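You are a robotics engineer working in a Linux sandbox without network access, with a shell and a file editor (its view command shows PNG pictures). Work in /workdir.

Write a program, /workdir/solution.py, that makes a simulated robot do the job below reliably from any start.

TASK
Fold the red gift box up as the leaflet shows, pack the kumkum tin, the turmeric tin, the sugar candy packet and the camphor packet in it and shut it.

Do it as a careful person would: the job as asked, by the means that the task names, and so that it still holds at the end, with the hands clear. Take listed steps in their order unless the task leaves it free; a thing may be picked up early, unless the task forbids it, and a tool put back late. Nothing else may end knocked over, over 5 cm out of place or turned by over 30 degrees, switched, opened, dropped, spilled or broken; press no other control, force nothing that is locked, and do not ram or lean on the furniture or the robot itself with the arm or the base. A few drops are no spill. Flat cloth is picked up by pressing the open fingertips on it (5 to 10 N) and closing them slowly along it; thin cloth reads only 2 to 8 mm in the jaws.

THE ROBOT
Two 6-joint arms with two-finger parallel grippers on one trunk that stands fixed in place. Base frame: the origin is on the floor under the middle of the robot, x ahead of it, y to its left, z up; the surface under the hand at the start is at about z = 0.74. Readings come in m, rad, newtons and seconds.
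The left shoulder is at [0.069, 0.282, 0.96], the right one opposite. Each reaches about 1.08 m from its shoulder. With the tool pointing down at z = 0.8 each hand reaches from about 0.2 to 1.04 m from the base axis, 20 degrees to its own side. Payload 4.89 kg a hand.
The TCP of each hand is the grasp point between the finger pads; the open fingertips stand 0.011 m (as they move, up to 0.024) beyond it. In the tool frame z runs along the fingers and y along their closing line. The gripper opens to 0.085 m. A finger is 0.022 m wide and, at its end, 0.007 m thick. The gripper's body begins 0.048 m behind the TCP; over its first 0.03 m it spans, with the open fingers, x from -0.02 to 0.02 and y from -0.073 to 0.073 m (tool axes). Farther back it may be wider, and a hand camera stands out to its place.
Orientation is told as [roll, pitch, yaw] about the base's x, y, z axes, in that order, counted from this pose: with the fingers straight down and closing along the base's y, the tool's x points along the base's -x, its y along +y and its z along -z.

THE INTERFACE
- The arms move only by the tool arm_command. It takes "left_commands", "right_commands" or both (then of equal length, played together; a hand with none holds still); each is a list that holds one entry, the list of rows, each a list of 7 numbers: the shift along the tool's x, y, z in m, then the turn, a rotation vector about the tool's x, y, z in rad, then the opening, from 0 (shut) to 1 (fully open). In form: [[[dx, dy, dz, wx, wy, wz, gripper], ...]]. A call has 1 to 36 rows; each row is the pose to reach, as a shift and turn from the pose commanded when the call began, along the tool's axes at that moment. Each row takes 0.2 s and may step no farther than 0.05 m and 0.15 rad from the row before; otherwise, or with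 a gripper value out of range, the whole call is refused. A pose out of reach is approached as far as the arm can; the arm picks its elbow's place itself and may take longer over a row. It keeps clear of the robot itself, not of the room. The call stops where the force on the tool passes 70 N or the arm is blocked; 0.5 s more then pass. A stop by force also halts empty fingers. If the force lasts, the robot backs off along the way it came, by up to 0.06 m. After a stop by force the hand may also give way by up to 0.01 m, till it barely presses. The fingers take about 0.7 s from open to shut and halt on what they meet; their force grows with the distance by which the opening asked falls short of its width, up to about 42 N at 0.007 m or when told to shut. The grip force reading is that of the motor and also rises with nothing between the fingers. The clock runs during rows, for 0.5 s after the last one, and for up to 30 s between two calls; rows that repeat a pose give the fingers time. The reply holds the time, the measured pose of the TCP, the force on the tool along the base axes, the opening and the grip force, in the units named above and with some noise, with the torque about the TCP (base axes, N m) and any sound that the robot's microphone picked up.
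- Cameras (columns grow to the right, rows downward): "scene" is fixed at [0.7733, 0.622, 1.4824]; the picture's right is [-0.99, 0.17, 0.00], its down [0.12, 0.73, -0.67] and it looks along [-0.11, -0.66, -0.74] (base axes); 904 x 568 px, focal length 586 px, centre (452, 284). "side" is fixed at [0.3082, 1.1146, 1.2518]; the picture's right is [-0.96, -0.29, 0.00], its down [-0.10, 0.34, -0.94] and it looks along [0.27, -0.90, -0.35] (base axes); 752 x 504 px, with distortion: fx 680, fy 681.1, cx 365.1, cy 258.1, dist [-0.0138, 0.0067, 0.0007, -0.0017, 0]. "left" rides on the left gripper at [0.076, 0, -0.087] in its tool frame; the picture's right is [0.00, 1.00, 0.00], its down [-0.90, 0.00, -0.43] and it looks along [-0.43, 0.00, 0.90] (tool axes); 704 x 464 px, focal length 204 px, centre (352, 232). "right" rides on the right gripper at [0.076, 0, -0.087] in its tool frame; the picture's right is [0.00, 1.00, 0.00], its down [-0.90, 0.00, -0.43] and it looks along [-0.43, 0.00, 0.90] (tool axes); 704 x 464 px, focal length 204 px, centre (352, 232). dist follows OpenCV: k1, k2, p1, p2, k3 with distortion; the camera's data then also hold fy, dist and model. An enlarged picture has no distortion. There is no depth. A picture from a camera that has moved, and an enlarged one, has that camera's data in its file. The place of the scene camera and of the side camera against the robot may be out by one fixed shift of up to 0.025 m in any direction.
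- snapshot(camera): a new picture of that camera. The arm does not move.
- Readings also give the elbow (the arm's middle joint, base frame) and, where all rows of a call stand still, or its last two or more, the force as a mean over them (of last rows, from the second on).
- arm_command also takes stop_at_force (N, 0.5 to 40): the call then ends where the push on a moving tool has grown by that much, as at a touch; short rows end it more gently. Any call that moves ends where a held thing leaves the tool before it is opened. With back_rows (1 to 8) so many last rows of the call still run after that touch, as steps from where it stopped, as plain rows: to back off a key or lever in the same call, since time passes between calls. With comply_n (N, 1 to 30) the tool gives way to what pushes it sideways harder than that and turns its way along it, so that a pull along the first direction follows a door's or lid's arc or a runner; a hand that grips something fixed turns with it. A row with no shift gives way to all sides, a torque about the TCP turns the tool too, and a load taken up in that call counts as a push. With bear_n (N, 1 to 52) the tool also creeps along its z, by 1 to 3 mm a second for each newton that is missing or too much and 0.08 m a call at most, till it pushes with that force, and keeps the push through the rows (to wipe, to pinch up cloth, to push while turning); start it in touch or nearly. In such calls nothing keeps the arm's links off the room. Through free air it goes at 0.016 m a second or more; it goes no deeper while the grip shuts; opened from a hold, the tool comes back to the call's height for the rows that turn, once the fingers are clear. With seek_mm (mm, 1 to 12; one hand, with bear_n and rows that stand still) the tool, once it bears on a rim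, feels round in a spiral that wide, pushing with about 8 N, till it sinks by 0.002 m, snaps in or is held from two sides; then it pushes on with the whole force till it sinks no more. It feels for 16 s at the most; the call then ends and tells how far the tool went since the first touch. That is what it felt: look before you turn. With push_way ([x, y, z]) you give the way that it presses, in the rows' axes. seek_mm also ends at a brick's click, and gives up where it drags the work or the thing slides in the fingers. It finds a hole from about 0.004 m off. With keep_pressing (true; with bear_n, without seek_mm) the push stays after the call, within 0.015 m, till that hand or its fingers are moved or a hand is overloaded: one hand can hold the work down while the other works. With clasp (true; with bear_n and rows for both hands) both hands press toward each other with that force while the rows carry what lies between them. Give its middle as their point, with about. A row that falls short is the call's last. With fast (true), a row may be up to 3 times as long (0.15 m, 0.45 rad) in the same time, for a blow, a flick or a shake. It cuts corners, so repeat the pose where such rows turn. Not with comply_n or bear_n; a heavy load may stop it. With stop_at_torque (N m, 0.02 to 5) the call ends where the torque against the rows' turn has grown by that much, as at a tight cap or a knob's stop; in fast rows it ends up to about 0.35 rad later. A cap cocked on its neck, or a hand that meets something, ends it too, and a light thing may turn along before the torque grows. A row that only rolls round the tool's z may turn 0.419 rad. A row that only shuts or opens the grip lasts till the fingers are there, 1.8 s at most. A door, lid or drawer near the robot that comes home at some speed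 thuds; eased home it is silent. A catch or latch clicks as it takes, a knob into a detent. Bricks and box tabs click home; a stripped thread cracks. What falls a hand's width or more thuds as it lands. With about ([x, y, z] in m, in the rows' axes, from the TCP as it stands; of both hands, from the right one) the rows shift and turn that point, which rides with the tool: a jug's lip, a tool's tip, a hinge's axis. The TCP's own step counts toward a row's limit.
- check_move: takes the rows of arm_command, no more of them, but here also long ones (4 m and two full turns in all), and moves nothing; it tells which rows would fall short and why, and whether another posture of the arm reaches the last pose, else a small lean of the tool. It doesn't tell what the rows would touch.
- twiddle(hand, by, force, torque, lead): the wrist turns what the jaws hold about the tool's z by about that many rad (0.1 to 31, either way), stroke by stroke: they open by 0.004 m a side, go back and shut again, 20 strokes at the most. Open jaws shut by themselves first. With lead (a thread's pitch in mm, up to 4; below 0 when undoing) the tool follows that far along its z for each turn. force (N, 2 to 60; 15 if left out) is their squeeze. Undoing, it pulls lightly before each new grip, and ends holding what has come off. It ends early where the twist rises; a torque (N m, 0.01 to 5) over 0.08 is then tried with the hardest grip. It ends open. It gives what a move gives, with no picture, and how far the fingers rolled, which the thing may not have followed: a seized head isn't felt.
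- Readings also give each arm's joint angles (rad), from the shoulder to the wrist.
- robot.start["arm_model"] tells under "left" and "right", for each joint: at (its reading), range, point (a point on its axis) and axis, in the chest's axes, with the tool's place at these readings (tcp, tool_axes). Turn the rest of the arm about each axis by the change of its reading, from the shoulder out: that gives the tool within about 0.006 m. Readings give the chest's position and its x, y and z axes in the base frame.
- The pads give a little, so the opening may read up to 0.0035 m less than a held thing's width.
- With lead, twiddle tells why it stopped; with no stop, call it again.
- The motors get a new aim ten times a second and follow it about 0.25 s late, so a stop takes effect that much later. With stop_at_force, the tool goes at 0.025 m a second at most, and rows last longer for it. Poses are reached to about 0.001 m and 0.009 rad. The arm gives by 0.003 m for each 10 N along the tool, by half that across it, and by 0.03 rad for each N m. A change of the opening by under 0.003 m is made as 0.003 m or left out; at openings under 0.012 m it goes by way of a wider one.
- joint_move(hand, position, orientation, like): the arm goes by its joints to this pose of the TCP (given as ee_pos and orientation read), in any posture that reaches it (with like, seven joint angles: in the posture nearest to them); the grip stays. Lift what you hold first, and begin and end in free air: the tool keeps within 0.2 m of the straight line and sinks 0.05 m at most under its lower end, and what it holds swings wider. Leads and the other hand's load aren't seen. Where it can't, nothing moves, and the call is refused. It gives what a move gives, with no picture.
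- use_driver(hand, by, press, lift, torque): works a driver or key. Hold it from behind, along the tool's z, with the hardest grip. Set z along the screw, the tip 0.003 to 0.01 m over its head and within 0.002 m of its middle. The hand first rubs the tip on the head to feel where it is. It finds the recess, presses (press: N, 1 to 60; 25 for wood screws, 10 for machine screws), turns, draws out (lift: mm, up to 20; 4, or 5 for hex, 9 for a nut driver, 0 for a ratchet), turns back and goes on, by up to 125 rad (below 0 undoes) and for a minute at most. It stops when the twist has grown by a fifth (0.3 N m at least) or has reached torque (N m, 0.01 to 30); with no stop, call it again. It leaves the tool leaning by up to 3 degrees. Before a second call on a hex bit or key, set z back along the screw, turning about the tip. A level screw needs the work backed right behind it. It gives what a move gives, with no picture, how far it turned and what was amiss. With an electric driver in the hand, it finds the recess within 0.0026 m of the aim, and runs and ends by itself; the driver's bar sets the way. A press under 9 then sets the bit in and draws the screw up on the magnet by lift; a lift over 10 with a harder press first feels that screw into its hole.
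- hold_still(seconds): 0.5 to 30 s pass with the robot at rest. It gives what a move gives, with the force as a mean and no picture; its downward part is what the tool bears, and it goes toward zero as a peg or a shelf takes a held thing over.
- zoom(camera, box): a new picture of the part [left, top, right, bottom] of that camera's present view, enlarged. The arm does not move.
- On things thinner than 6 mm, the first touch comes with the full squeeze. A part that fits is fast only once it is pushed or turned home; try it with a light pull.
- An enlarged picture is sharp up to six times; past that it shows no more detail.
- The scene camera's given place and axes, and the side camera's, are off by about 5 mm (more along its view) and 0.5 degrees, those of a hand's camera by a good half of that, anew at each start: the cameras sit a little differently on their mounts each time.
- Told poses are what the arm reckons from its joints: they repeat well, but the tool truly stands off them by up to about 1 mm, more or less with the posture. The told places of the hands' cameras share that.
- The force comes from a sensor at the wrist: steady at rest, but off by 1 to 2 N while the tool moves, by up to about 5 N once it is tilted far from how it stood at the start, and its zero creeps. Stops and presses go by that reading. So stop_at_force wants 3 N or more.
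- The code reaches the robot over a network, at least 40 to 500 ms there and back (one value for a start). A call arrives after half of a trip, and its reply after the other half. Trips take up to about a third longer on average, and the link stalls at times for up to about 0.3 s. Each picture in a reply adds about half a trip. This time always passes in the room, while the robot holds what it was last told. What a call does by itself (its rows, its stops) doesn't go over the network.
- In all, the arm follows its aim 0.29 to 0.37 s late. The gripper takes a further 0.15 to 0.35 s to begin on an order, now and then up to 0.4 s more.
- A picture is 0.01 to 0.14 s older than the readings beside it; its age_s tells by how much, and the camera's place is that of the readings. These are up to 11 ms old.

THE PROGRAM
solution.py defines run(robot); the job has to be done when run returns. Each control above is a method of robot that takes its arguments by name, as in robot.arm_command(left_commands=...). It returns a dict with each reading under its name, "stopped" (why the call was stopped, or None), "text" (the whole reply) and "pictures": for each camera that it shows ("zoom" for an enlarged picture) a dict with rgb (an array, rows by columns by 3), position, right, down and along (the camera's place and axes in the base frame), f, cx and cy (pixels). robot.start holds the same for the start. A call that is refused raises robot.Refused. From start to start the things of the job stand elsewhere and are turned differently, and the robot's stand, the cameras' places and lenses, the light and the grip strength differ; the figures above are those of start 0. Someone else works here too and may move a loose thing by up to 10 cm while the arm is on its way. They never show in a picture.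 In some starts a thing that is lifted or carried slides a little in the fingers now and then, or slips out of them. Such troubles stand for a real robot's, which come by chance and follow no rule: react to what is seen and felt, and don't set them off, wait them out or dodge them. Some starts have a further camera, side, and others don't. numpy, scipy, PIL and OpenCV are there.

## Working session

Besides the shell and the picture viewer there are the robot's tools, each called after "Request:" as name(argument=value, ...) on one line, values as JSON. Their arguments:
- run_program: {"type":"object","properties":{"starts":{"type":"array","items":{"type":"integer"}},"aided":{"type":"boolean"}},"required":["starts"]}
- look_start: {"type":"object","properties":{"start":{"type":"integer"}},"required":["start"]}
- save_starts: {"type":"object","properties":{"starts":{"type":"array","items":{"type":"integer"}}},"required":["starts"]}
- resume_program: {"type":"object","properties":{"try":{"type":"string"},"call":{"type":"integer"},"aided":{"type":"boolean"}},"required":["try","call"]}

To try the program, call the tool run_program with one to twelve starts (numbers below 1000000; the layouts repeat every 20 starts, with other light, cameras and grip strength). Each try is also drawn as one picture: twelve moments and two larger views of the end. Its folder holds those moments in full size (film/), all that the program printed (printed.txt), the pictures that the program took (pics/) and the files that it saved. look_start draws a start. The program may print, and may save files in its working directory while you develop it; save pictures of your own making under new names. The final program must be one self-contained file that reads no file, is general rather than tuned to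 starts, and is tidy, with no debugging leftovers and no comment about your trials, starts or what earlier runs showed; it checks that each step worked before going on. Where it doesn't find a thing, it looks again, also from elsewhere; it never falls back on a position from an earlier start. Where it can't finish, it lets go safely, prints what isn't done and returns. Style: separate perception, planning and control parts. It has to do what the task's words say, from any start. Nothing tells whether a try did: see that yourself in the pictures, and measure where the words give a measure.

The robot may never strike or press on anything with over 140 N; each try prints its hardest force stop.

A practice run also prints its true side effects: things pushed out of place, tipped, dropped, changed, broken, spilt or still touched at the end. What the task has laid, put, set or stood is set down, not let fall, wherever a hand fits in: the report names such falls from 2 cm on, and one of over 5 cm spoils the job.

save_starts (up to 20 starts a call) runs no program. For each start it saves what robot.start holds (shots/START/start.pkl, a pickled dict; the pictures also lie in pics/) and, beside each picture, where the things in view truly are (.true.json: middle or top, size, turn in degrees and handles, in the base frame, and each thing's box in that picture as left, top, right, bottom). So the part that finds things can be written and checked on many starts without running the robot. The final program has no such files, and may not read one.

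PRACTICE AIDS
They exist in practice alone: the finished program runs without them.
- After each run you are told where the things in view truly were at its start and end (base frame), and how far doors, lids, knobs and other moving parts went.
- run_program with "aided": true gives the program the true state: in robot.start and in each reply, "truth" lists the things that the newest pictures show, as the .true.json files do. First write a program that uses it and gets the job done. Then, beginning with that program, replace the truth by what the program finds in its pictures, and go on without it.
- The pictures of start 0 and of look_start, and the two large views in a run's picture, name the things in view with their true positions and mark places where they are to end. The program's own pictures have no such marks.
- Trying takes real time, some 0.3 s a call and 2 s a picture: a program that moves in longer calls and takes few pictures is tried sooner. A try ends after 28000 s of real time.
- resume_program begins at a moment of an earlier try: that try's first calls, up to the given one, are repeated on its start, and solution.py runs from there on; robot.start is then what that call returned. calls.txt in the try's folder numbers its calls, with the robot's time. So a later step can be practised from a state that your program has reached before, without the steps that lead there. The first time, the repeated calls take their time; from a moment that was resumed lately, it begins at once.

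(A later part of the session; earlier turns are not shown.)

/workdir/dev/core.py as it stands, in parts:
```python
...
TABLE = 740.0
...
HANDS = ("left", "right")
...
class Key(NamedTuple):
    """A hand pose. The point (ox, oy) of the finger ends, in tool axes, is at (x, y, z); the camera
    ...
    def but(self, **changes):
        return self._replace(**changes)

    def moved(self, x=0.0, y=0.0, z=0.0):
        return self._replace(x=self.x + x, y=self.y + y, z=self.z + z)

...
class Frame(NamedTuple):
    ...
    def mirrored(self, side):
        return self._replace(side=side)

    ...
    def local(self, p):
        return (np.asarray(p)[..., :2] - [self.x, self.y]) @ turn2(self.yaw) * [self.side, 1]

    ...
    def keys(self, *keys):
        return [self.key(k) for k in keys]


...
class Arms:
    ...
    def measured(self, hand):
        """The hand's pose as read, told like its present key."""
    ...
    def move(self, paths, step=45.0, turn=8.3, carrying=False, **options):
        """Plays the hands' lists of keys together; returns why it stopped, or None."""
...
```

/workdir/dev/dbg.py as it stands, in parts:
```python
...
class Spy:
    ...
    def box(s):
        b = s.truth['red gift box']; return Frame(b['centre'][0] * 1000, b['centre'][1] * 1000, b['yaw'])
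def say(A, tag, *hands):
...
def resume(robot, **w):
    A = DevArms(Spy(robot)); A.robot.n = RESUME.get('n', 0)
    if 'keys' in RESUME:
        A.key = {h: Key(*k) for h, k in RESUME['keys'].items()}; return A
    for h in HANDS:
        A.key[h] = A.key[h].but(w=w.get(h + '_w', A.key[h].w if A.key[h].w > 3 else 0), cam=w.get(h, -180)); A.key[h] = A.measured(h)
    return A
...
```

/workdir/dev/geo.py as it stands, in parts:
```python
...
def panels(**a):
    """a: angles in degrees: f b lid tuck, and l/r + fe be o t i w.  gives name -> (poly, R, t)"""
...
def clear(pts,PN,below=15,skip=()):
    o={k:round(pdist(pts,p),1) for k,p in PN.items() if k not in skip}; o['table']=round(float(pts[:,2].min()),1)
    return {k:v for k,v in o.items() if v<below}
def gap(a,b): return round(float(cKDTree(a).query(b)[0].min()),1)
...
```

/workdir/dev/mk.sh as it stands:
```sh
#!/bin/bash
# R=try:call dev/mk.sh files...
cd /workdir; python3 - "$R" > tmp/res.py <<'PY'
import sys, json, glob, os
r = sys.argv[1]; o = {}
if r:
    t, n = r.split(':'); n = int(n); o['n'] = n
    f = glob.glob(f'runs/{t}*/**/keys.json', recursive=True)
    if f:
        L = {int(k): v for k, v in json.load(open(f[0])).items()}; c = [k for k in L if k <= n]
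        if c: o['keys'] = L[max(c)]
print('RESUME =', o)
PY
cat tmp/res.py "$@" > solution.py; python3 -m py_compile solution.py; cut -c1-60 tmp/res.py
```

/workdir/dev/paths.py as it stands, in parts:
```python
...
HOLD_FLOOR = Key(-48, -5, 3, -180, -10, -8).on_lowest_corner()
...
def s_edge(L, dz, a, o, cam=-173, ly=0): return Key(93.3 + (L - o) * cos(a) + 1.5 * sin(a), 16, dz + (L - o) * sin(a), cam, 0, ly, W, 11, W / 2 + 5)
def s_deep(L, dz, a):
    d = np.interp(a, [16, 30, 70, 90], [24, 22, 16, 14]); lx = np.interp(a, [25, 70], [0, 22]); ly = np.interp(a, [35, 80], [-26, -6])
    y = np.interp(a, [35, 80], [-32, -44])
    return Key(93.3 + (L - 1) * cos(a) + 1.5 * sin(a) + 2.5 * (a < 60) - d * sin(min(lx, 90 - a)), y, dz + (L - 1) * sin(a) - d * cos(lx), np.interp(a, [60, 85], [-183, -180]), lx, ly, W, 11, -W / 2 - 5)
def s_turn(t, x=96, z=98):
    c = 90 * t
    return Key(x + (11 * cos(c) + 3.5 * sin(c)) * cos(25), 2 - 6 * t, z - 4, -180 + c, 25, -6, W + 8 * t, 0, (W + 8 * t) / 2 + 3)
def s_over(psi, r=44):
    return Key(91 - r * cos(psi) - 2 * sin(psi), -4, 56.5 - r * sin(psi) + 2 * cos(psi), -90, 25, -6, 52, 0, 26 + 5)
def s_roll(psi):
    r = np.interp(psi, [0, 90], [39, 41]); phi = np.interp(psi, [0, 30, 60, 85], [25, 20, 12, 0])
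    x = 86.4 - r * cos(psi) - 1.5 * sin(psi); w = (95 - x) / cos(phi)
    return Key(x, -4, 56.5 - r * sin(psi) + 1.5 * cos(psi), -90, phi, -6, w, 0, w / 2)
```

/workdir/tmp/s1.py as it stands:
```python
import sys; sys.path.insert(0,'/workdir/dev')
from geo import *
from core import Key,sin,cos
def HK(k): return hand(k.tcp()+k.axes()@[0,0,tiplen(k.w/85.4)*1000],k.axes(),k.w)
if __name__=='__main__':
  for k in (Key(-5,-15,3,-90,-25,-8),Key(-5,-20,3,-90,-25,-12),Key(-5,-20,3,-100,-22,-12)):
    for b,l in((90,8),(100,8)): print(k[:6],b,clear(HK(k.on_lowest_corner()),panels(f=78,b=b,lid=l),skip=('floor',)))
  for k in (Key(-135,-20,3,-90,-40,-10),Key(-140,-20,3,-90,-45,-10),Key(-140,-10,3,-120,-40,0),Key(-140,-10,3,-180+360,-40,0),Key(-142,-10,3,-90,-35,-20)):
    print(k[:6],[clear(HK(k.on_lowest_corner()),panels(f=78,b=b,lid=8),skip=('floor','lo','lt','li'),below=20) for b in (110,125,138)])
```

```bash
cd /workdir
cat > dev/f11.py <<'EOF'
def side_all(A, b, h):
    L = 115.2
    A.move({h: b.keys(*[s_edge(L, 0, 0, -10).moved(z=-2)] * 2)}, step=6); say(A, 'touch', h)
    dz = A.measured(h).z - TABLE - .3
    A.move({h: b.keys(*[s_edge(L, dz, 0, 2.5)] * 2)}, step=4); say(A, 'in', h)
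    L = b.local(A.measured(h)[:2])[0] - 93.3
    A.move({h: b.keys(s_edge(L, dz, 0, 1.7), s_edge(L, dz, 3, 1.8), s_edge(L, dz, 10, 2.2, ly=-11), s_edge(L, dz, 16, 2.8, ly=-26))}, step=10); say(A, 'A', h)
    A.move({h: b.keys(s_edge(L, dz, 16, 2.8, -178, -26), s_deep(L, dz, 16.5))}, turn=3); say(A, 'swap', h)
    A.move({h: b.keys(*[s_deep(L, dz, a) for a in range(18, 91, 6)], *[s_turn(t / 6) for t in range(7)])}, step=15); say(A, 't1', h)
    A.move({h: b.keys(*[s_over(p) for p in range(-80, 6, 14)], *[s_roll(p) for p in range(10, 71, 15)])}, step=15); say(A, 'roll', h)
    k = Key(90, -4, 19, -90, 0, -6, 0)
    A.move({h: b.keys(k.but(x=86), k.but(x=86), k.but(x=88), k.but(x=88), k, k, k)}); say(A, 'pinch', h)
    A.move({h: b.keys(*[k.but(w=26)] * 3, k.but(w=26, z=75), k.but(z=75), k.but(z=75), k.but(x=88, z=65))}); say(A, 'above', h)
    A.move({h: b.keys(*[k.but(x=88, z=51)] * 3)}, step=5); say(A, 'seat', h)
    A.move({h: b.keys(k.but(z=90))})
def run(robot):
    A = resume(robot); spy = A.robot; b = spy.box(); m = b.mirrored(-1)
    A.move({'right': m.keys(HOLD_FLOOR.moved(z=10), HOLD_FLOOR.moved(z=90))})
    e = s_edge(115.2, 0, 0, -10)
    A.move({'left': b.keys(HOLD_FLOOR.moved(z=100, x=-30), HOLD_FLOOR.moved(z=90), HOLD_FLOOR.moved(z=8)), 'right': b.keys(Key(150, -30, 110, 0, 10, -8), e.moved(z=90, y=-20), e.moved(z=10))})
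    A.move({'left': b.keys(*[HOLD_FLOOR.moved(z=-8)] * 2)}, step=6); say(A, 'hold', *HANDS)
    side_all(A, b, 'right')
EOF
cat > tmp/s5.py <<'EOF'
import sys; sys.path.insert(0,'/workdir/tmp')
from s1 import *
exec(open('/workdir/dev/paths.py').read())
PN=panels(f=90,b=90,lbe=90,lfe=90,lo=90,lt=90,li=90,rbe=86,rfe=86)
e = s_edge(115.2, 0, 0, -10); H=HK(HOLD_FLOOR.moved(z=50))
K=[Key(48,-5,93,0,10,-8),Key(150, -30, 110, 0, 10, -8), e.moved(z=90, y=-20), e.moved(z=10)]
for a,b in zip(K,K[1:]):
    for t in np.linspace(0,1,6):
        k=Key(*(np.array(a)*(1-t)+np.array(b)*t)); print(np.round(k[:4]),clear(HK(k),PN,below=10),gap(HK(k),H))
EOF
python3 tmp/s5.py; R=036:95 dev/mk.sh dev/core.py dev/dbg.py dev/paths.py dev/f11.py
```

```text
[48. -5. 93.  0.] {'tuck': 9.5} 8.4
[ 68. -10.  96.   0.] {} 29.3
[ 89. -15. 100.   0.] {} 50.1
[109. -20. 103.   0.] {} 71.0
[130. -25. 107.   0.] {} 91.8
[150. -30. 110.   0.] {} 112.7
[150. -30. 110.   0.] {} 112.7
[164. -25. 106. -35.] {} 124.3
[177. -20. 102. -69.] {} 127.2
[ 191.  -14.   98. -104.] {} 144.2
[ 205.   -9.   94. -138.] {} 148.3
[ 218.   -4.   90. -173.] {} 127.6
[ 218.   -4.   90. -173.] {} 127.6
[ 218.    0.   74. -173.] {} 126.2
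[ 218.    4.   58. -173.] {} 126.2
[ 218.    8.   42. -173.] {} 126.3
[ 218.   12.   26. -173.] {} 126.9
[ 218.   16.   10. -173.] {} 129.7
RESUME = {'n': 95, 'keys': {'left': [516.9312809821035, 70.8
```

```bash
cd /workdir; ls; ls dev; cat dev/core.py
```

```text
__pycache__
dev
pics
runs
shots
solution.py
start0
tmp
core.py
dbg.py
e1.py
e2.py
e3.py
e4.py
e5.py
f1.py
f10.py
f11.py
f2.py
f3.py
f4.py
f4b.py
f5.py
f6.py
f7.py
f8.py
f9.py
geo.py
last.sh
lib.py
mk.sh
paths.py
rect.py
steps.py
import math
import re
from typing import NamedTuple

import cv2
import numpy as np
from scipy.spatial.transform import Rotation

TABLE = 740.0
STROKE = 85.4
HANDS = ("left", "right")
DOWN = np.diag([-1.0, 1.0, -1.0])


def sin(a):
    return math.sin(math.radians(a))


def cos(a):
    return math.cos(math.radians(a))


def turn2(a):
    return np.array([[cos(a), -sin(a)], [sin(a), cos(a)]])


def wrap(a, period=360.0):
    return (a + period / 2) % period - period / 2


def spin(*degrees):
    return Rotation.from_rotvec(np.radians(degrees)).as_matrix()


def finger_reach(w):
    """How far the finger ends stand beyond the TCP at opening w."""
    return 9.7 + math.sqrt(57.5 ** 2 - (w / 2 - 5.7) ** 2) - 44.0


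class Key(NamedTuple):
    """A hand pose. The point (ox, oy) of the finger ends, in tool axes, is at (x, y, z); the camera
    is on the side of azimuth cam; the hand leans lx, ly degrees toward +x, +y and is w open."""
    x: float
    y: float
    z: float
    cam: float = -90.0
    lx: float = 0.0
    ly: float = 0.0
    w: float = 0.0
    ox: float = 0.0
    oy: float = 0.0

    def but(self, **changes):
        return self._replace(**changes)

    def moved(self, x=0.0, y=0.0, z=0.0):
        return self._replace(x=self.x + x, y=self.y + y, z=self.z + z)

    def axes(self):
        return spin(-self.ly, self.lx, 0) @ spin(0, 0, self.cam + 180) @ DOWN

    def tcp(self):
        return np.array(self[:3]) - self.axes() @ [self.ox, self.oy, finger_reach(self.w)]

    def on_lowest_corner(self):
        rise = self.axes()[2]
        return self._replace(ox=-11 * float(np.clip(rise[0] * 30, -1, 1)),
                             oy=-(self.w / 2 + 6) * float(np.clip(rise[1] * 30, -1, 1)))


class Frame(NamedTuple):
    """A level frame on the table; with side = -1 its x is mirrored."""
    x: float
    y: float
    yaw: float
    side: int = 1

    def mirrored(self, side):
        return self._replace(side=side)

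    def point(self, x, y):
        return np.array([self.x, self.y]) + turn2(self.yaw) @ [x * self.side, y]

    def local(self, p):
        return (np.asarray(p)[..., :2] - [self.x, self.y]) @ turn2(self.yaw) * [self.side, 1]

    def key(self, k):
        lx, ly = turn2(self.yaw) @ [k.lx * self.side, k.ly]
        cam = k.cam if self.side > 0 else -180 - k.cam
        return Key(*self.point(k.x, k.y), k.z + TABLE, cam + self.yaw, lx, ly, k.w, k.ox, k.oy * self.side)

    def keys(self, *keys):
        return [self.key(k) for k in keys]


class Trouble(Exception):
    pass


class Arms:
    """Moves the hands through keys (base frame) and keeps the newest readings."""

    def __init__(self, robot):
        self.robot = robot
        self.reply = robot.start
        self.key = {}
        for hand in HANDS:
            self.key[hand] = Key(0, 0, 0, -180, w=min(STROKE, self.width(hand)))
            self.key[hand] = self.measured(hand)

    def width(self, hand):
        return 1000 * self.reply[hand + "_grip_width"]

    def force(self, hand):
        return np.array(self.reply.get(hand + "_mean force", self.reply[hand + "_force"]))

    def measured(self, hand):
        """The hand's pose as read, told like its present key."""
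        like = self.key[hand]
        axes = Rotation.from_euler("xyz", self.reply[hand + "_orientation"]).as_matrix() @ DOWN
        up = -axes[:, 2]
        level = math.hypot(up[0], up[1])
        lx, ly = up[:2] / max(level, 1e-9) * math.degrees(math.atan2(level, up[2]))
        side = spin(-ly, lx, 0).T @ axes[:, 0]
        cam = like.cam + wrap(math.degrees(math.atan2(side[1], side[0])) - like.cam)
        tip = 1000 * np.array(self.reply[hand + "_ee_pos"]) + axes @ [like.ox, like.oy, finger_reach(like.w)]
        return Key(*tip, cam, lx, ly, like.w, like.ox, like.oy)

    def _steps(self, start, keys, step, turn):
        out = []
        for end in keys:
            a, b = np.array(start, float), np.array(end, float)
            swing = 1.05 * np.linalg.norm(b[3:6] - a[3:6])
            shift = np.linalg.norm(b[:3] - a[:3])
            reach = shift + np.linalg.norm(b[7:] - a[7:]) + swing * 0.8
            n = max(1, math.ceil(max(shift / step, swing / turn, reach / 46) - 1e-6))
            out += [Key(*(a + (b - a) * i / n)) for i in range(1, n + 1)]
            start = end
        return out

    def _play(self, steps, options):
        rows = {}
        for hand, keys in steps.items():
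            origin, axes = self.key[hand].tcp(), self.key[hand].axes()
            rows[hand + "_commands"] = [[
                [*(axes.T @ (k.tcp() - origin) / 1000).tolist(),
                 *Rotation.from_matrix(axes.T @ k.axes()).as_rotvec().tolist(),
                 float(np.clip(k.w / STROKE, 0, 1))] for k in keys]]
        self.reply = self.robot.arm_command(**rows, **options)
        stopped = self.reply["stopped"]
        if not stopped:
            self.key.update({hand: keys[-1] for hand, keys in steps.items()})
            return None, len(next(iter(steps.values())))
        row = re.search(r"row (\d+)", stopped)
        done = int(row.group(1)) if row else len(next(iter(steps.values())))
        self.key.update({hand: keys[min(done, len(keys)) - 1] for hand, keys in steps.items()})
        for hand in HANDS if "measured one" in stopped else steps:
            self.key[hand] = self.measured(hand)
        return stopped, done

    def move(self, paths, step=45.0, turn=8.3, carrying=False, **options):
        """Plays the hands' lists of keys together; returns why it stopped, or None."""
        steps = {hand: self._steps(self.key[hand], keys, step, turn) for hand, keys in paths.items()}
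        while any(steps.values()):
            count = min(36, max(map(len, steps.values())))
            aims = {hand: (steps.get(hand) or [self.key[hand]])[-1] for hand in HANDS}
            stopped, done = self._play({hand: (keys + [aims[hand]] * count)[:count]
                                        for hand, keys in steps.items()}, options)
            steps = {hand: keys[done:] for hand, keys in steps.items()}
            if stopped and (carrying or "left the tool" not in stopped):
                return stopped
            if stopped:
                # Card that slides off the fingers counts as a lost load: go on, the other hand too.
                for hand in HANDS:
                    rest = steps.get(hand) or [aims[hand]]
                    steps[hand] = self._steps(self.key[hand], rest[:1], step, turn) + rest[1:]
        return None

    def wait(self, seconds):
        self.reply = self.robot.hold_still(seconds=seconds)
```

```bash
cd /workdir; for f in dev/dbg.py dev/paths.py dev/steps.py dev/f11.py dev/mk.sh dev/last.sh; do echo "=== $f"; cat $f; done
```

```text
=== dev/dbg.py

np.set_printoptions(precision=1, suppress=True, linewidth=170)
SHORT = {'front wall': 'f', 'back wall': 'b', 'lid': 'lid', 'tuck flap': 'tuck'}
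for _s in ('left', 'right'):
    for _k, _v in {'front ear': 'fe', 'back ear': 'be', 'outer wall': 'o', 'wall top': 't', 'inner wall': 'i', 'lid wing': 'w'}.items(): SHORT[f'{_s} {_k}'] = _s[0] + _v
class Spy:
    def __init__(s, robot):
        s.r = robot; s.start = robot.start; s.Refused = robot.Refused; s.n = 0; s.truth = {}; s.ang = {}; s.shown = {}; s.note(robot.start)
    def note(s, r):
        for t in r.get('truth') or []:
            n = t['name'].replace('red gift box ', ''); s.truth[n] = t
            if n in SHORT: s.ang[SHORT[n]] = t['now']
    def __getattr__(s, name):
        def call(**k):
            r = getattr(s.r, name)(**k); s.n += 1; s.note(r); open('texts.txt', 'a').write(f'--- {s.n} {name}\n' + r.get('text', '') + '\n')
            if r.get('stopped') and 'as much as was asked' not in r['stopped']: print('STOP', s.n, r['stopped'])
            for l in r.get('text', '').split('\n'):
                if 'sound' in l.lower() or 'click' in l.lower(): print('  SOUND', s.n, l[:120])
            return r
        return call
    def box(s):
        b = s.truth['red gift box']; return Frame(b['centre'][0] * 1000, b['centre'][1] * 1000, b['yaw'])
def say(A, tag, *hands):
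    s = A.robot; b = s.box(); o = f'[{s.n}] {A.reply["time_s"]:.0f}s {tag}'
    for h in hands:
        m = A.measured(h); F = A.force(h); e = np.linalg.norm(np.array(m[:3]) - A.key[h][:3])
        o += f' {h[0]}:{np.r_[b.local(m[:2]), m.z - TABLE]} e{e:.1f}/{np.degrees(Rotation.from_matrix(m.axes().T @ A.key[h].axes()).magnitude()):.1f} F{np.r_[F[:2] @ turn2(b.yaw), F[2]]} w{A.width(h):.0f}'
    ch = {k: v for k, v in s.ang.items() if abs(v - s.shown.get(k, 0)) > .9}; s.shown.update(ch)
    t = s.truth['red gift box']; bb = (t['centre'], t['yaw'], t['tilt'])
    if bb != s.shown.get('box'): o += f' box{bb}'; s.shown['box'] = bb
    print(o, ' '.join(f'{k}={v:.0f}' for k, v in ch.items()))
import json
class DevArms(Arms):
    log = {}
    def dump(s):
        s.log[s.robot.n] = {h: [float(v) for v in k] for h, k in s.key.items()}; json.dump(s.log, open('keys.json', 'w'))
    def _play(s, *a):
        r = super()._play(*a); s.dump(); return r
    def wait(s, t):
        super().wait(t); s.dump()
def resume(robot, **w):
    A = DevArms(Spy(robot)); A.robot.n = RESUME.get('n', 0)
    if 'keys' in RESUME:
        A.key = {h: Key(*k) for h, k in RESUME['keys'].items()}; return A
    for h in HANDS:
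        A.key[h] = A.key[h].but(w=w.get(h + '_w', A.key[h].w if A.key[h].w > 3 else 0), cam=w.get(h, -180)); A.key[h] = A.measured(h)
    return A
def shot(A, cam, P=None, half=120):
    """zoomed picture round a base-frame point"""
    pic = A.robot.start['pictures'].get(cam) if cam in ('scene', 'side') else None
    if pic is None: pic = A.robot.snapshot(camera=cam)['pictures'][cam]
    if P is None: return pic
    d = np.array(P) / 1000 - pic['position']; z = d @ pic['along']; u = pic['cx'] + pic['f'] * (d @ pic['right']) / z; v = pic['cy'] + pic['f'] * (d @ pic['down']) / z
    H, W = pic['rgb'].shape[:2]; r = half / 1000 * pic['f'] / z
    return A.robot.zoom(camera=cam, box=[int(max(0, u - r)), int(max(0, v - r * H / W)), int(min(W, u + r)), int(min(H, v + r * H / W))])
def chk(A, h, k):
    o, ax = A.key[h].tcp(), A.key[h].axes()
    t = A.robot.check_move(**{h + '_commands': [[[*(ax.T @ (k.tcp() - o) / 1000).tolist(), *Rotation.from_matrix(ax.T @ k.axes()).as_rotvec().tolist(), k.w / STROKE]]]})['text']
    return '.' if 'every row is in reach' in t else t
=== dev/paths.py
def ear(f, be):
    psi = np.interp(be, [50, 140], [0, 15 + 3 * f]); r = np.interp(be, [0, 80, 120], [28, 30, 37])
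    m = 1.5 + 11 * abs(cos(be - psi)) + 4 * abs(sin(be - psi)) + np.interp(be, [0, 20], [2.5, 0])
    return Key(90 + r * cos(be) + m * sin(be), f * (56.8 - r * sin(be) + m * cos(be)), 17, -90 - f * psi, 55 * cos(psi), -f * 55 * sin(psi))
HOLD_SIDE = Key(-140, -20, 3, -90, -42, -8).on_lowest_corner()
HOLD_FLOOR = Key(-48, -5, 3, -180, -10, -8).on_lowest_corner()
W = 44
def s_edge(L, dz, a, o, cam=-173, ly=0): return Key(93.3 + (L - o) * cos(a) + 1.5 * sin(a), 16, dz + (L - o) * sin(a), cam, 0, ly, W, 11, W / 2 + 5)
def s_deep(L, dz, a):
    d = np.interp(a, [16, 30, 70, 90], [24, 22, 16, 14]); lx = np.interp(a, [25, 70], [0, 22]); ly = np.interp(a, [35, 80], [-26, -6])
    y = np.interp(a, [35, 80], [-32, -44])
    return Key(93.3 + (L - 1) * cos(a) + 1.5 * sin(a) + 2.5 * (a < 60) - d * sin(min(lx, 90 - a)), y, dz + (L - 1) * sin(a) - d * cos(lx), np.interp(a, [60, 85], [-183, -180]), lx, ly, W, 11, -W / 2 - 5)
def s_turn(t, x=96, z=98):
    c = 90 * t
    return Key(x + (11 * cos(c) + 3.5 * sin(c)) * cos(25), 2 - 6 * t, z - 4, -180 + c, 25, -6, W + 8 * t, 0, (W + 8 * t) / 2 + 3)
def s_over(psi, r=44):
    return Key(91 - r * cos(psi) - 2 * sin(psi), -4, 56.5 - r * sin(psi) + 2 * cos(psi), -90, 25, -6, 52, 0, 26 + 5)
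def s_roll(psi):
    r = np.interp(psi, [0, 90], [39, 41]); phi = np.interp(psi, [0, 30, 60, 85], [25, 20, 12, 0])
    x = 86.4 - r * cos(psi) - 1.5 * sin(psi); w = (95 - x) / cos(phi)
    return Key(x, -4, 56.5 - r * sin(psi) + 1.5 * cos(psi), -90, phi, -6, w, 0, w / 2)
=== dev/steps.py
def ears(A, b, h, top=158):
    for f in (-1, 1):
        k0 = ear(f, 0).but(y=f * 116)
        A.move({h: b.keys(k0.but(x=175, z=30), k0, k0)})
        A.move({h: b.keys(ear(f, 0), ear(f, 20))}, step=15); say(A, f'e{f} 20', h)
        A.move({h: b.keys(*[ear(f, be) for be in np.linspace(35, top, 9)])}, step=25); say(A, f'e{f}', h)
        A.wait(1)
        A.move({h: b.keys(*[ear(f, be) for be in (130, 105, 80)], ear(f, 80).but(x=175, z=30))}); say(A, 'off', h)
def square(A, b, h):
    for f in (1, -1):
        k = Key(70, f * 68, 36, -87 + f * 13, 53, 3 + f * 13)
        A.move({h: b.keys(k.but(x=175, y=f * 95), k.but(y=f * 95), k, k)}); say(A, f'sq{f}', h)
        A.move({h: b.keys(k.but(y=f * 90), k.but(x=175, y=f * 90))}); say(A, 'off', h)
def side_up(A, b, h):
    L = 115.2; dz = 0
    A.move({h: b.keys(s_edge(L, 0, 0, -10).moved(z=80).but(w=0, lx=20), s_edge(L, 0, 0, -10).moved(z=60), s_edge(L, 0, 0, -10).moved(z=10))})
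    A.move({h: b.keys(*[s_edge(L, 0, 0, -10).moved(z=-2)] * 2)}, step=6); say(A, 'touch', h)
    dz = A.measured(h).z - TABLE - .5
    A.move({h: b.keys(*[s_edge(L, dz, 0, 2.5)] * 2)}, step=4); say(A, 'in', h)
    L = b.local(A.measured(h)[:2])[0] - 93.3
    A.move({h: b.keys(s_edge(L, dz, 0, 1.7), s_edge(L, dz, 3, 1.8), s_edge(L, dz, 10, 2.2, ly=-11), s_edge(L, dz, 16, 2.8, ly=-26))}, step=10); say(A, 'A', h)
    A.move({h: b.keys(s_edge(L, dz, 16, 2.8, -178, -26), s_deep(L, dz, 16.5))}, turn=3); say(A, 'swap', h)
    A.move({h: b.keys(*[s_deep(L, dz, a) for a in range(18, 91, 6)])}, step=15); say(A, 'a90', h)
def side_roll(A, b, h):
    A.move({h: b.keys(s_turn(0))}, step=12); say(A, 't0', h)
    A.move({h: b.keys(*[s_turn(t / 6) for t in range(1, 7)])}); say(A, 't1', h)
    for lo, hi in ((-85, -55), (-45, -25), (-15, 5)):
        A.move({h: b.keys(*[s_over(p) for p in range(lo, hi + 1, 10)])}, step=10); say(A, f'over{hi}', h)
    for lo, hi in ((0, 20), (30, 50), (60, 70), (75, 80), (85, 85), (90, 90)):
        A.move({h: b.keys(*[s_roll(p) for p in range(lo, hi + 1, 5)])}, step=10); say(A, f'roll{hi}', h)
=== dev/f11.py
def side_all(A, b, h):
    L = 115.2
    A.move({h: b.keys(*[s_edge(L, 0, 0, -10).moved(z=-2)] * 2)}, step=6); say(A, 'touch', h)
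    dz = A.measured(h).z - TABLE - .3
    A.move({h: b.keys(*[s_edge(L, dz, 0, 2.5)] * 2)}, step=4); say(A, 'in', h)
    L = b.local(A.measured(h)[:2])[0] - 93.3
    A.move({h: b.keys(s_edge(L, dz, 0, 1.7), s_edge(L, dz, 3, 1.8), s_edge(L, dz, 10, 2.2, ly=-11), s_edge(L, dz, 16, 2.8, ly=-26))}, step=10); say(A, 'A', h)
    A.move({h: b.keys(s_edge(L, dz, 16, 2.8, -178, -26), s_deep(L, dz, 16.5))}, turn=3); say(A, 'swap', h)
    A.move({h: b.keys(*[s_deep(L, dz, a) for a in range(18, 91, 6)], *[s_turn(t / 6) for t in range(7)])}, step=15); say(A, 't1', h)
    A.move({h: b.keys(*[s_over(p) for p in range(-80, 6, 14)], *[s_roll(p) for p in range(10, 71, 15)])}, step=15); say(A, 'roll', h)
    k = Key(90, -4, 19, -90, 0, -6, 0)
    A.move({h: b.keys(k.but(x=86), k.but(x=86), k.but(x=88), k.but(x=88), k, k, k)}); say(A, 'pinch', h)
    A.move({h: b.keys(*[k.but(w=26)] * 3, k.but(w=26, z=75), k.but(z=75), k.but(z=75), k.but(x=88, z=65))}); say(A, 'above', h)
    A.move({h: b.keys(*[k.but(x=88, z=51)] * 3)}, step=5); say(A, 'seat', h)
    A.move({h: b.keys(k.but(z=90))})
def run(robot):
    A = resume(robot); spy = A.robot; b = spy.box(); m = b.mirrored(-1)
    A.move({'right': m.keys(HOLD_FLOOR.moved(z=10), HOLD_FLOOR.moved(z=90))})
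    e = s_edge(115.2, 0, 0, -10)
    A.move({'left': b.keys(HOLD_FLOOR.moved(z=100, x=-30), HOLD_FLOOR.moved(z=90), HOLD_FLOOR.moved(z=8)), 'right': b.keys(Key(150, -30, 110, 0, 10, -8), e.moved(z=90, y=-20), e.moved(z=10))})
    A.move({'left': b.keys(*[HOLD_FLOOR.moved(z=-8)] * 2)}, step=6); say(A, 'hold', *HANDS)
    side_all(A, b, 'right')
=== dev/mk.sh
#!/bin/bash
# R=try:call dev/mk.sh files...
cd /workdir; python3 - "$R" > tmp/res.py <<'PY'
import sys, json, glob, os
r = sys.argv[1]; o = {}
if r:
    t, n = r.split(':'); n = int(n); o['n'] = n
    f = glob.glob(f'runs/{t}*/**/keys.json', recursive=True)
    if f:
        L = {int(k): v for k, v in json.load(open(f[0])).items()}; c = [k for k in L if k <= n]
        if c: o['keys'] = L[max(c)]
print('RESUME =', o)
PY
cat tmp/res.py "$@" > solution.py; python3 -m py_compile solution.py; cut -c1-60 tmp/res.py
=== dev/last.sh
#!/bin/bash
cd /workdir; r=$(ls -dt runs/* | head -1); echo $r; cat $r/printed.txt
```

Request:
resume_program(try="036_start19", call=95, aided=true)

```text
start 19: the program ran to its end; ended at 260 s after 14 calls; force stops 0; side effects: gift box is still touched; picture: runs/037_start19/film.png
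truly, at the start (base frame, m): red gift box middle [0.545, -0.045, 0.741], turned -82.0 degrees; kumkum tin middle [0.494, 0.258, 0.752], turned -173.0 degrees; red gift box inside top [0.549, -0.044, 0.743], turned -82.0 degrees; turmeric tin middle [0.793, 0.18, 0.752], turned -133.0 degrees; sugar candy packet middle [0.529, -0.378, 0.752], turned -49.0 degrees; camphor packet middle [0.72, -0.213, 0.751], turned 140.0 degrees; red gift box right inner wall middle [0.571, -0.225, 0.741], turned to 0.0 degrees (shut 90.0, open 0.0); red gift box right wall top middle [0.567, -0.195, 0.741], turned to 0.0 degrees (shut 90.0, open 0.0); red gift box right outer wall middle [0.562, -0.165, 0.741], turned to -0.0 degrees (shut 90.0, open 0.0); red gift box right front ear middle [0.48, -0.17, 0.741], turned to -0.0 degrees (shut 90.0, open 0.0); red gift box right back ear middle [0.643, -0.147, 0.741], turned to 0.0 degrees (shut 90.0, open 0.0); red gift box left inner wall middle [0.52, 0.135, 0.741], turned to 0.0 degrees (shut 90.0, open 0.0); red gift box front wall middle [0.462, -0.057, 0.741], turned to 0.0 degrees (shut 90.0, open 0.0); red gift box left back ear middle [0.611, 0.08, 0.741], turned to 0.0 degrees (shut 90.0, open 0.0); red gift box left lid wing middle [0.697, 0.08, 0.741], turned to 0.0 degrees (shut 90.0, open 0.0); red gift box left wall top middle [0.524, 0.105, 0.741], turned to 0.0 degrees (shut 90.0, open 0.0)
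truly, at the end (base frame, m): red gift box middle [0.525, -0.018, 0.741], turned -88.0 degrees; kumkum tin middle [0.494, 0.263, 0.752], turned -173.0 degrees; red gift box inside top [0.529, -0.018, 0.743], turned -88.0 degrees; turmeric tin middle [0.793, 0.18, 0.752], turned -133.0 degrees; sugar candy packet middle [0.529, -0.378, 0.752], turned -49.0 degrees; camphor packet middle [0.72, -0.213, 0.751], turned 140.0 degrees; red gift box left inner wall middle [0.522, 0.068, 0.769], turned to 85.6 degrees (shut 90.0, open 0.0); red gift box left outer wall middle [0.522, 0.075, 0.769], turned to 89.5 degrees (shut 90.0, open 0.0); red gift box right wall top middle [0.529, -0.108, 0.796], turned to 92.9 degrees (shut 90.0, open 0.0); red gift box left wall top middle [0.522, 0.072, 0.796], turned to 93.6 degrees (shut 90.0, open 0.0); red gift box left front ear middle [0.49, 0.071, 0.768], turned to 89.5 degrees (shut 90.0, open 0.0); red gift box right lid wing middle [0.586, -0.118, 0.853], turned to 0.0 degrees (shut 90.0, open 0.0); red gift box front wall middle [0.469, -0.02, 0.769], turned to 90.1 degrees (shut 90.0, open 0.0); red gift box back wall middle [0.582, -0.016, 0.769], turned to 89.4 degrees (shut 90.0, open 0.0); red gift box right outer wall middle [0.529, -0.111, 0.769], turned to 89.5 degrees (shut 90.0, open 0.0); red gift box right inner wall middle [0.528, -0.104, 0.769], turned to 86.4 degrees (shut 90.0, open 0.0)
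truly, parts that move: red gift box right inner wall turns from 90 (shut) to 0 (open) degrees: 0 at the start, 0 to 109 on the way, 86.4 at the end; red gift box right wall top turns from 90 (shut) to 0 (open) degrees: 0 at the start, 0 to 99 on the way, 92.9 at the end; red gift box right outer wall turns from 90 (shut) to 0 (open) degrees: -0 at the start, -0 to 90.4 on the way, 89.5 at the end; red gift box right front ear turns from 90 (shut) to 0 (open) degrees: -0 at the start, -0 to 89.9 on the way, 89.9 at the end; red gift box right back ear turns from 90 (shut) to 0 (open) degrees: 0 at the start, 0 to 89.9 on the way, 89.9 at the end; red gift box left inner wall turns from 90 (shut) to 0 (open) degrees: 0 at the start, 0 to 101.8 on the way, 85.6 at the end; red gift box front wall turns from 90 (shut) to 0 (open) degrees: 0 at the start, 0 to 90.2 on the way, 90.1 at the end; red gift box left back ear turns from 90 (shut) to 0 (open) degrees: 0 at the start, 0 to 89.5 on the way, 89.5 at the end
[98] 227s hold l:[-49.   -5.    2.7] e7.7/0.4 F[-2.1 -4.7 19.2] w0 r:[217.7  15.6   9.3] e0.9/0.1 F[-0.4 -0.2  0.9] w44 box([0.524, -0.018, 0.741], -88.0, 0) rfe=87 rbe=86 lt=94 f=90 b=89 lo=90 li=86 lfe=90 lbe=90
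[99] 229s touch r:[217.5  16.    1.9] e3.9/0.2 F[-2.5 -1.3 12.9] w44 
[100] 231s in r:[207.2  15.6   2.2] e2.3/0.4 F[ 4.8 -0.3  3.3] w44 
[101] 233s A r:[202.8  15.1  32.1] e2.5/0.5 F[ 4.9  1.3 -0.1] w44 ro=7 ri=7 rt=8
[102] 236s swap r:[205.1 -33.2   9.8] e1.4/0.3 F[-0.1 -1.4 -1.2] w44 ro=9 ri=6 rt=7
[103] 243s t1 r:[99.1 -5.7 93.9] e1.2/0.3 F[-1.  -0.9 -0.3] w53 box([0.525, -0.018, 0.741], -88.0, 0) ri=3 rt=4
STOP 104 stopped in row 13 (right hand): the held thing left the tool; the commanded pose is now the measured one
[105] 249s roll r:[69.5 -4.9 20.8] e2.0/0.3 F[-1.7 -0.8  4.9] w25 rfe=90 rbe=90 ro=90 ri=59 rt=99
[106] 251s pinch r:[89.8 -4.7 22.2] e3.3/0.2 F[-0.3 -0.7  9.1] w10 ri=109 rt=71
[107] 256s above r:[87.3 -5.2 64.7] e0.5/0.4 F[-0.5 -0.1  0.5] w0 ri=101 rt=78
  SOUND 108 heard: click, click
[108] 258s seat r:[86.  -5.  59.9] e9.0/0.3 F[-0.8 -3.  22.8] w0 ri=87 rt=94
```

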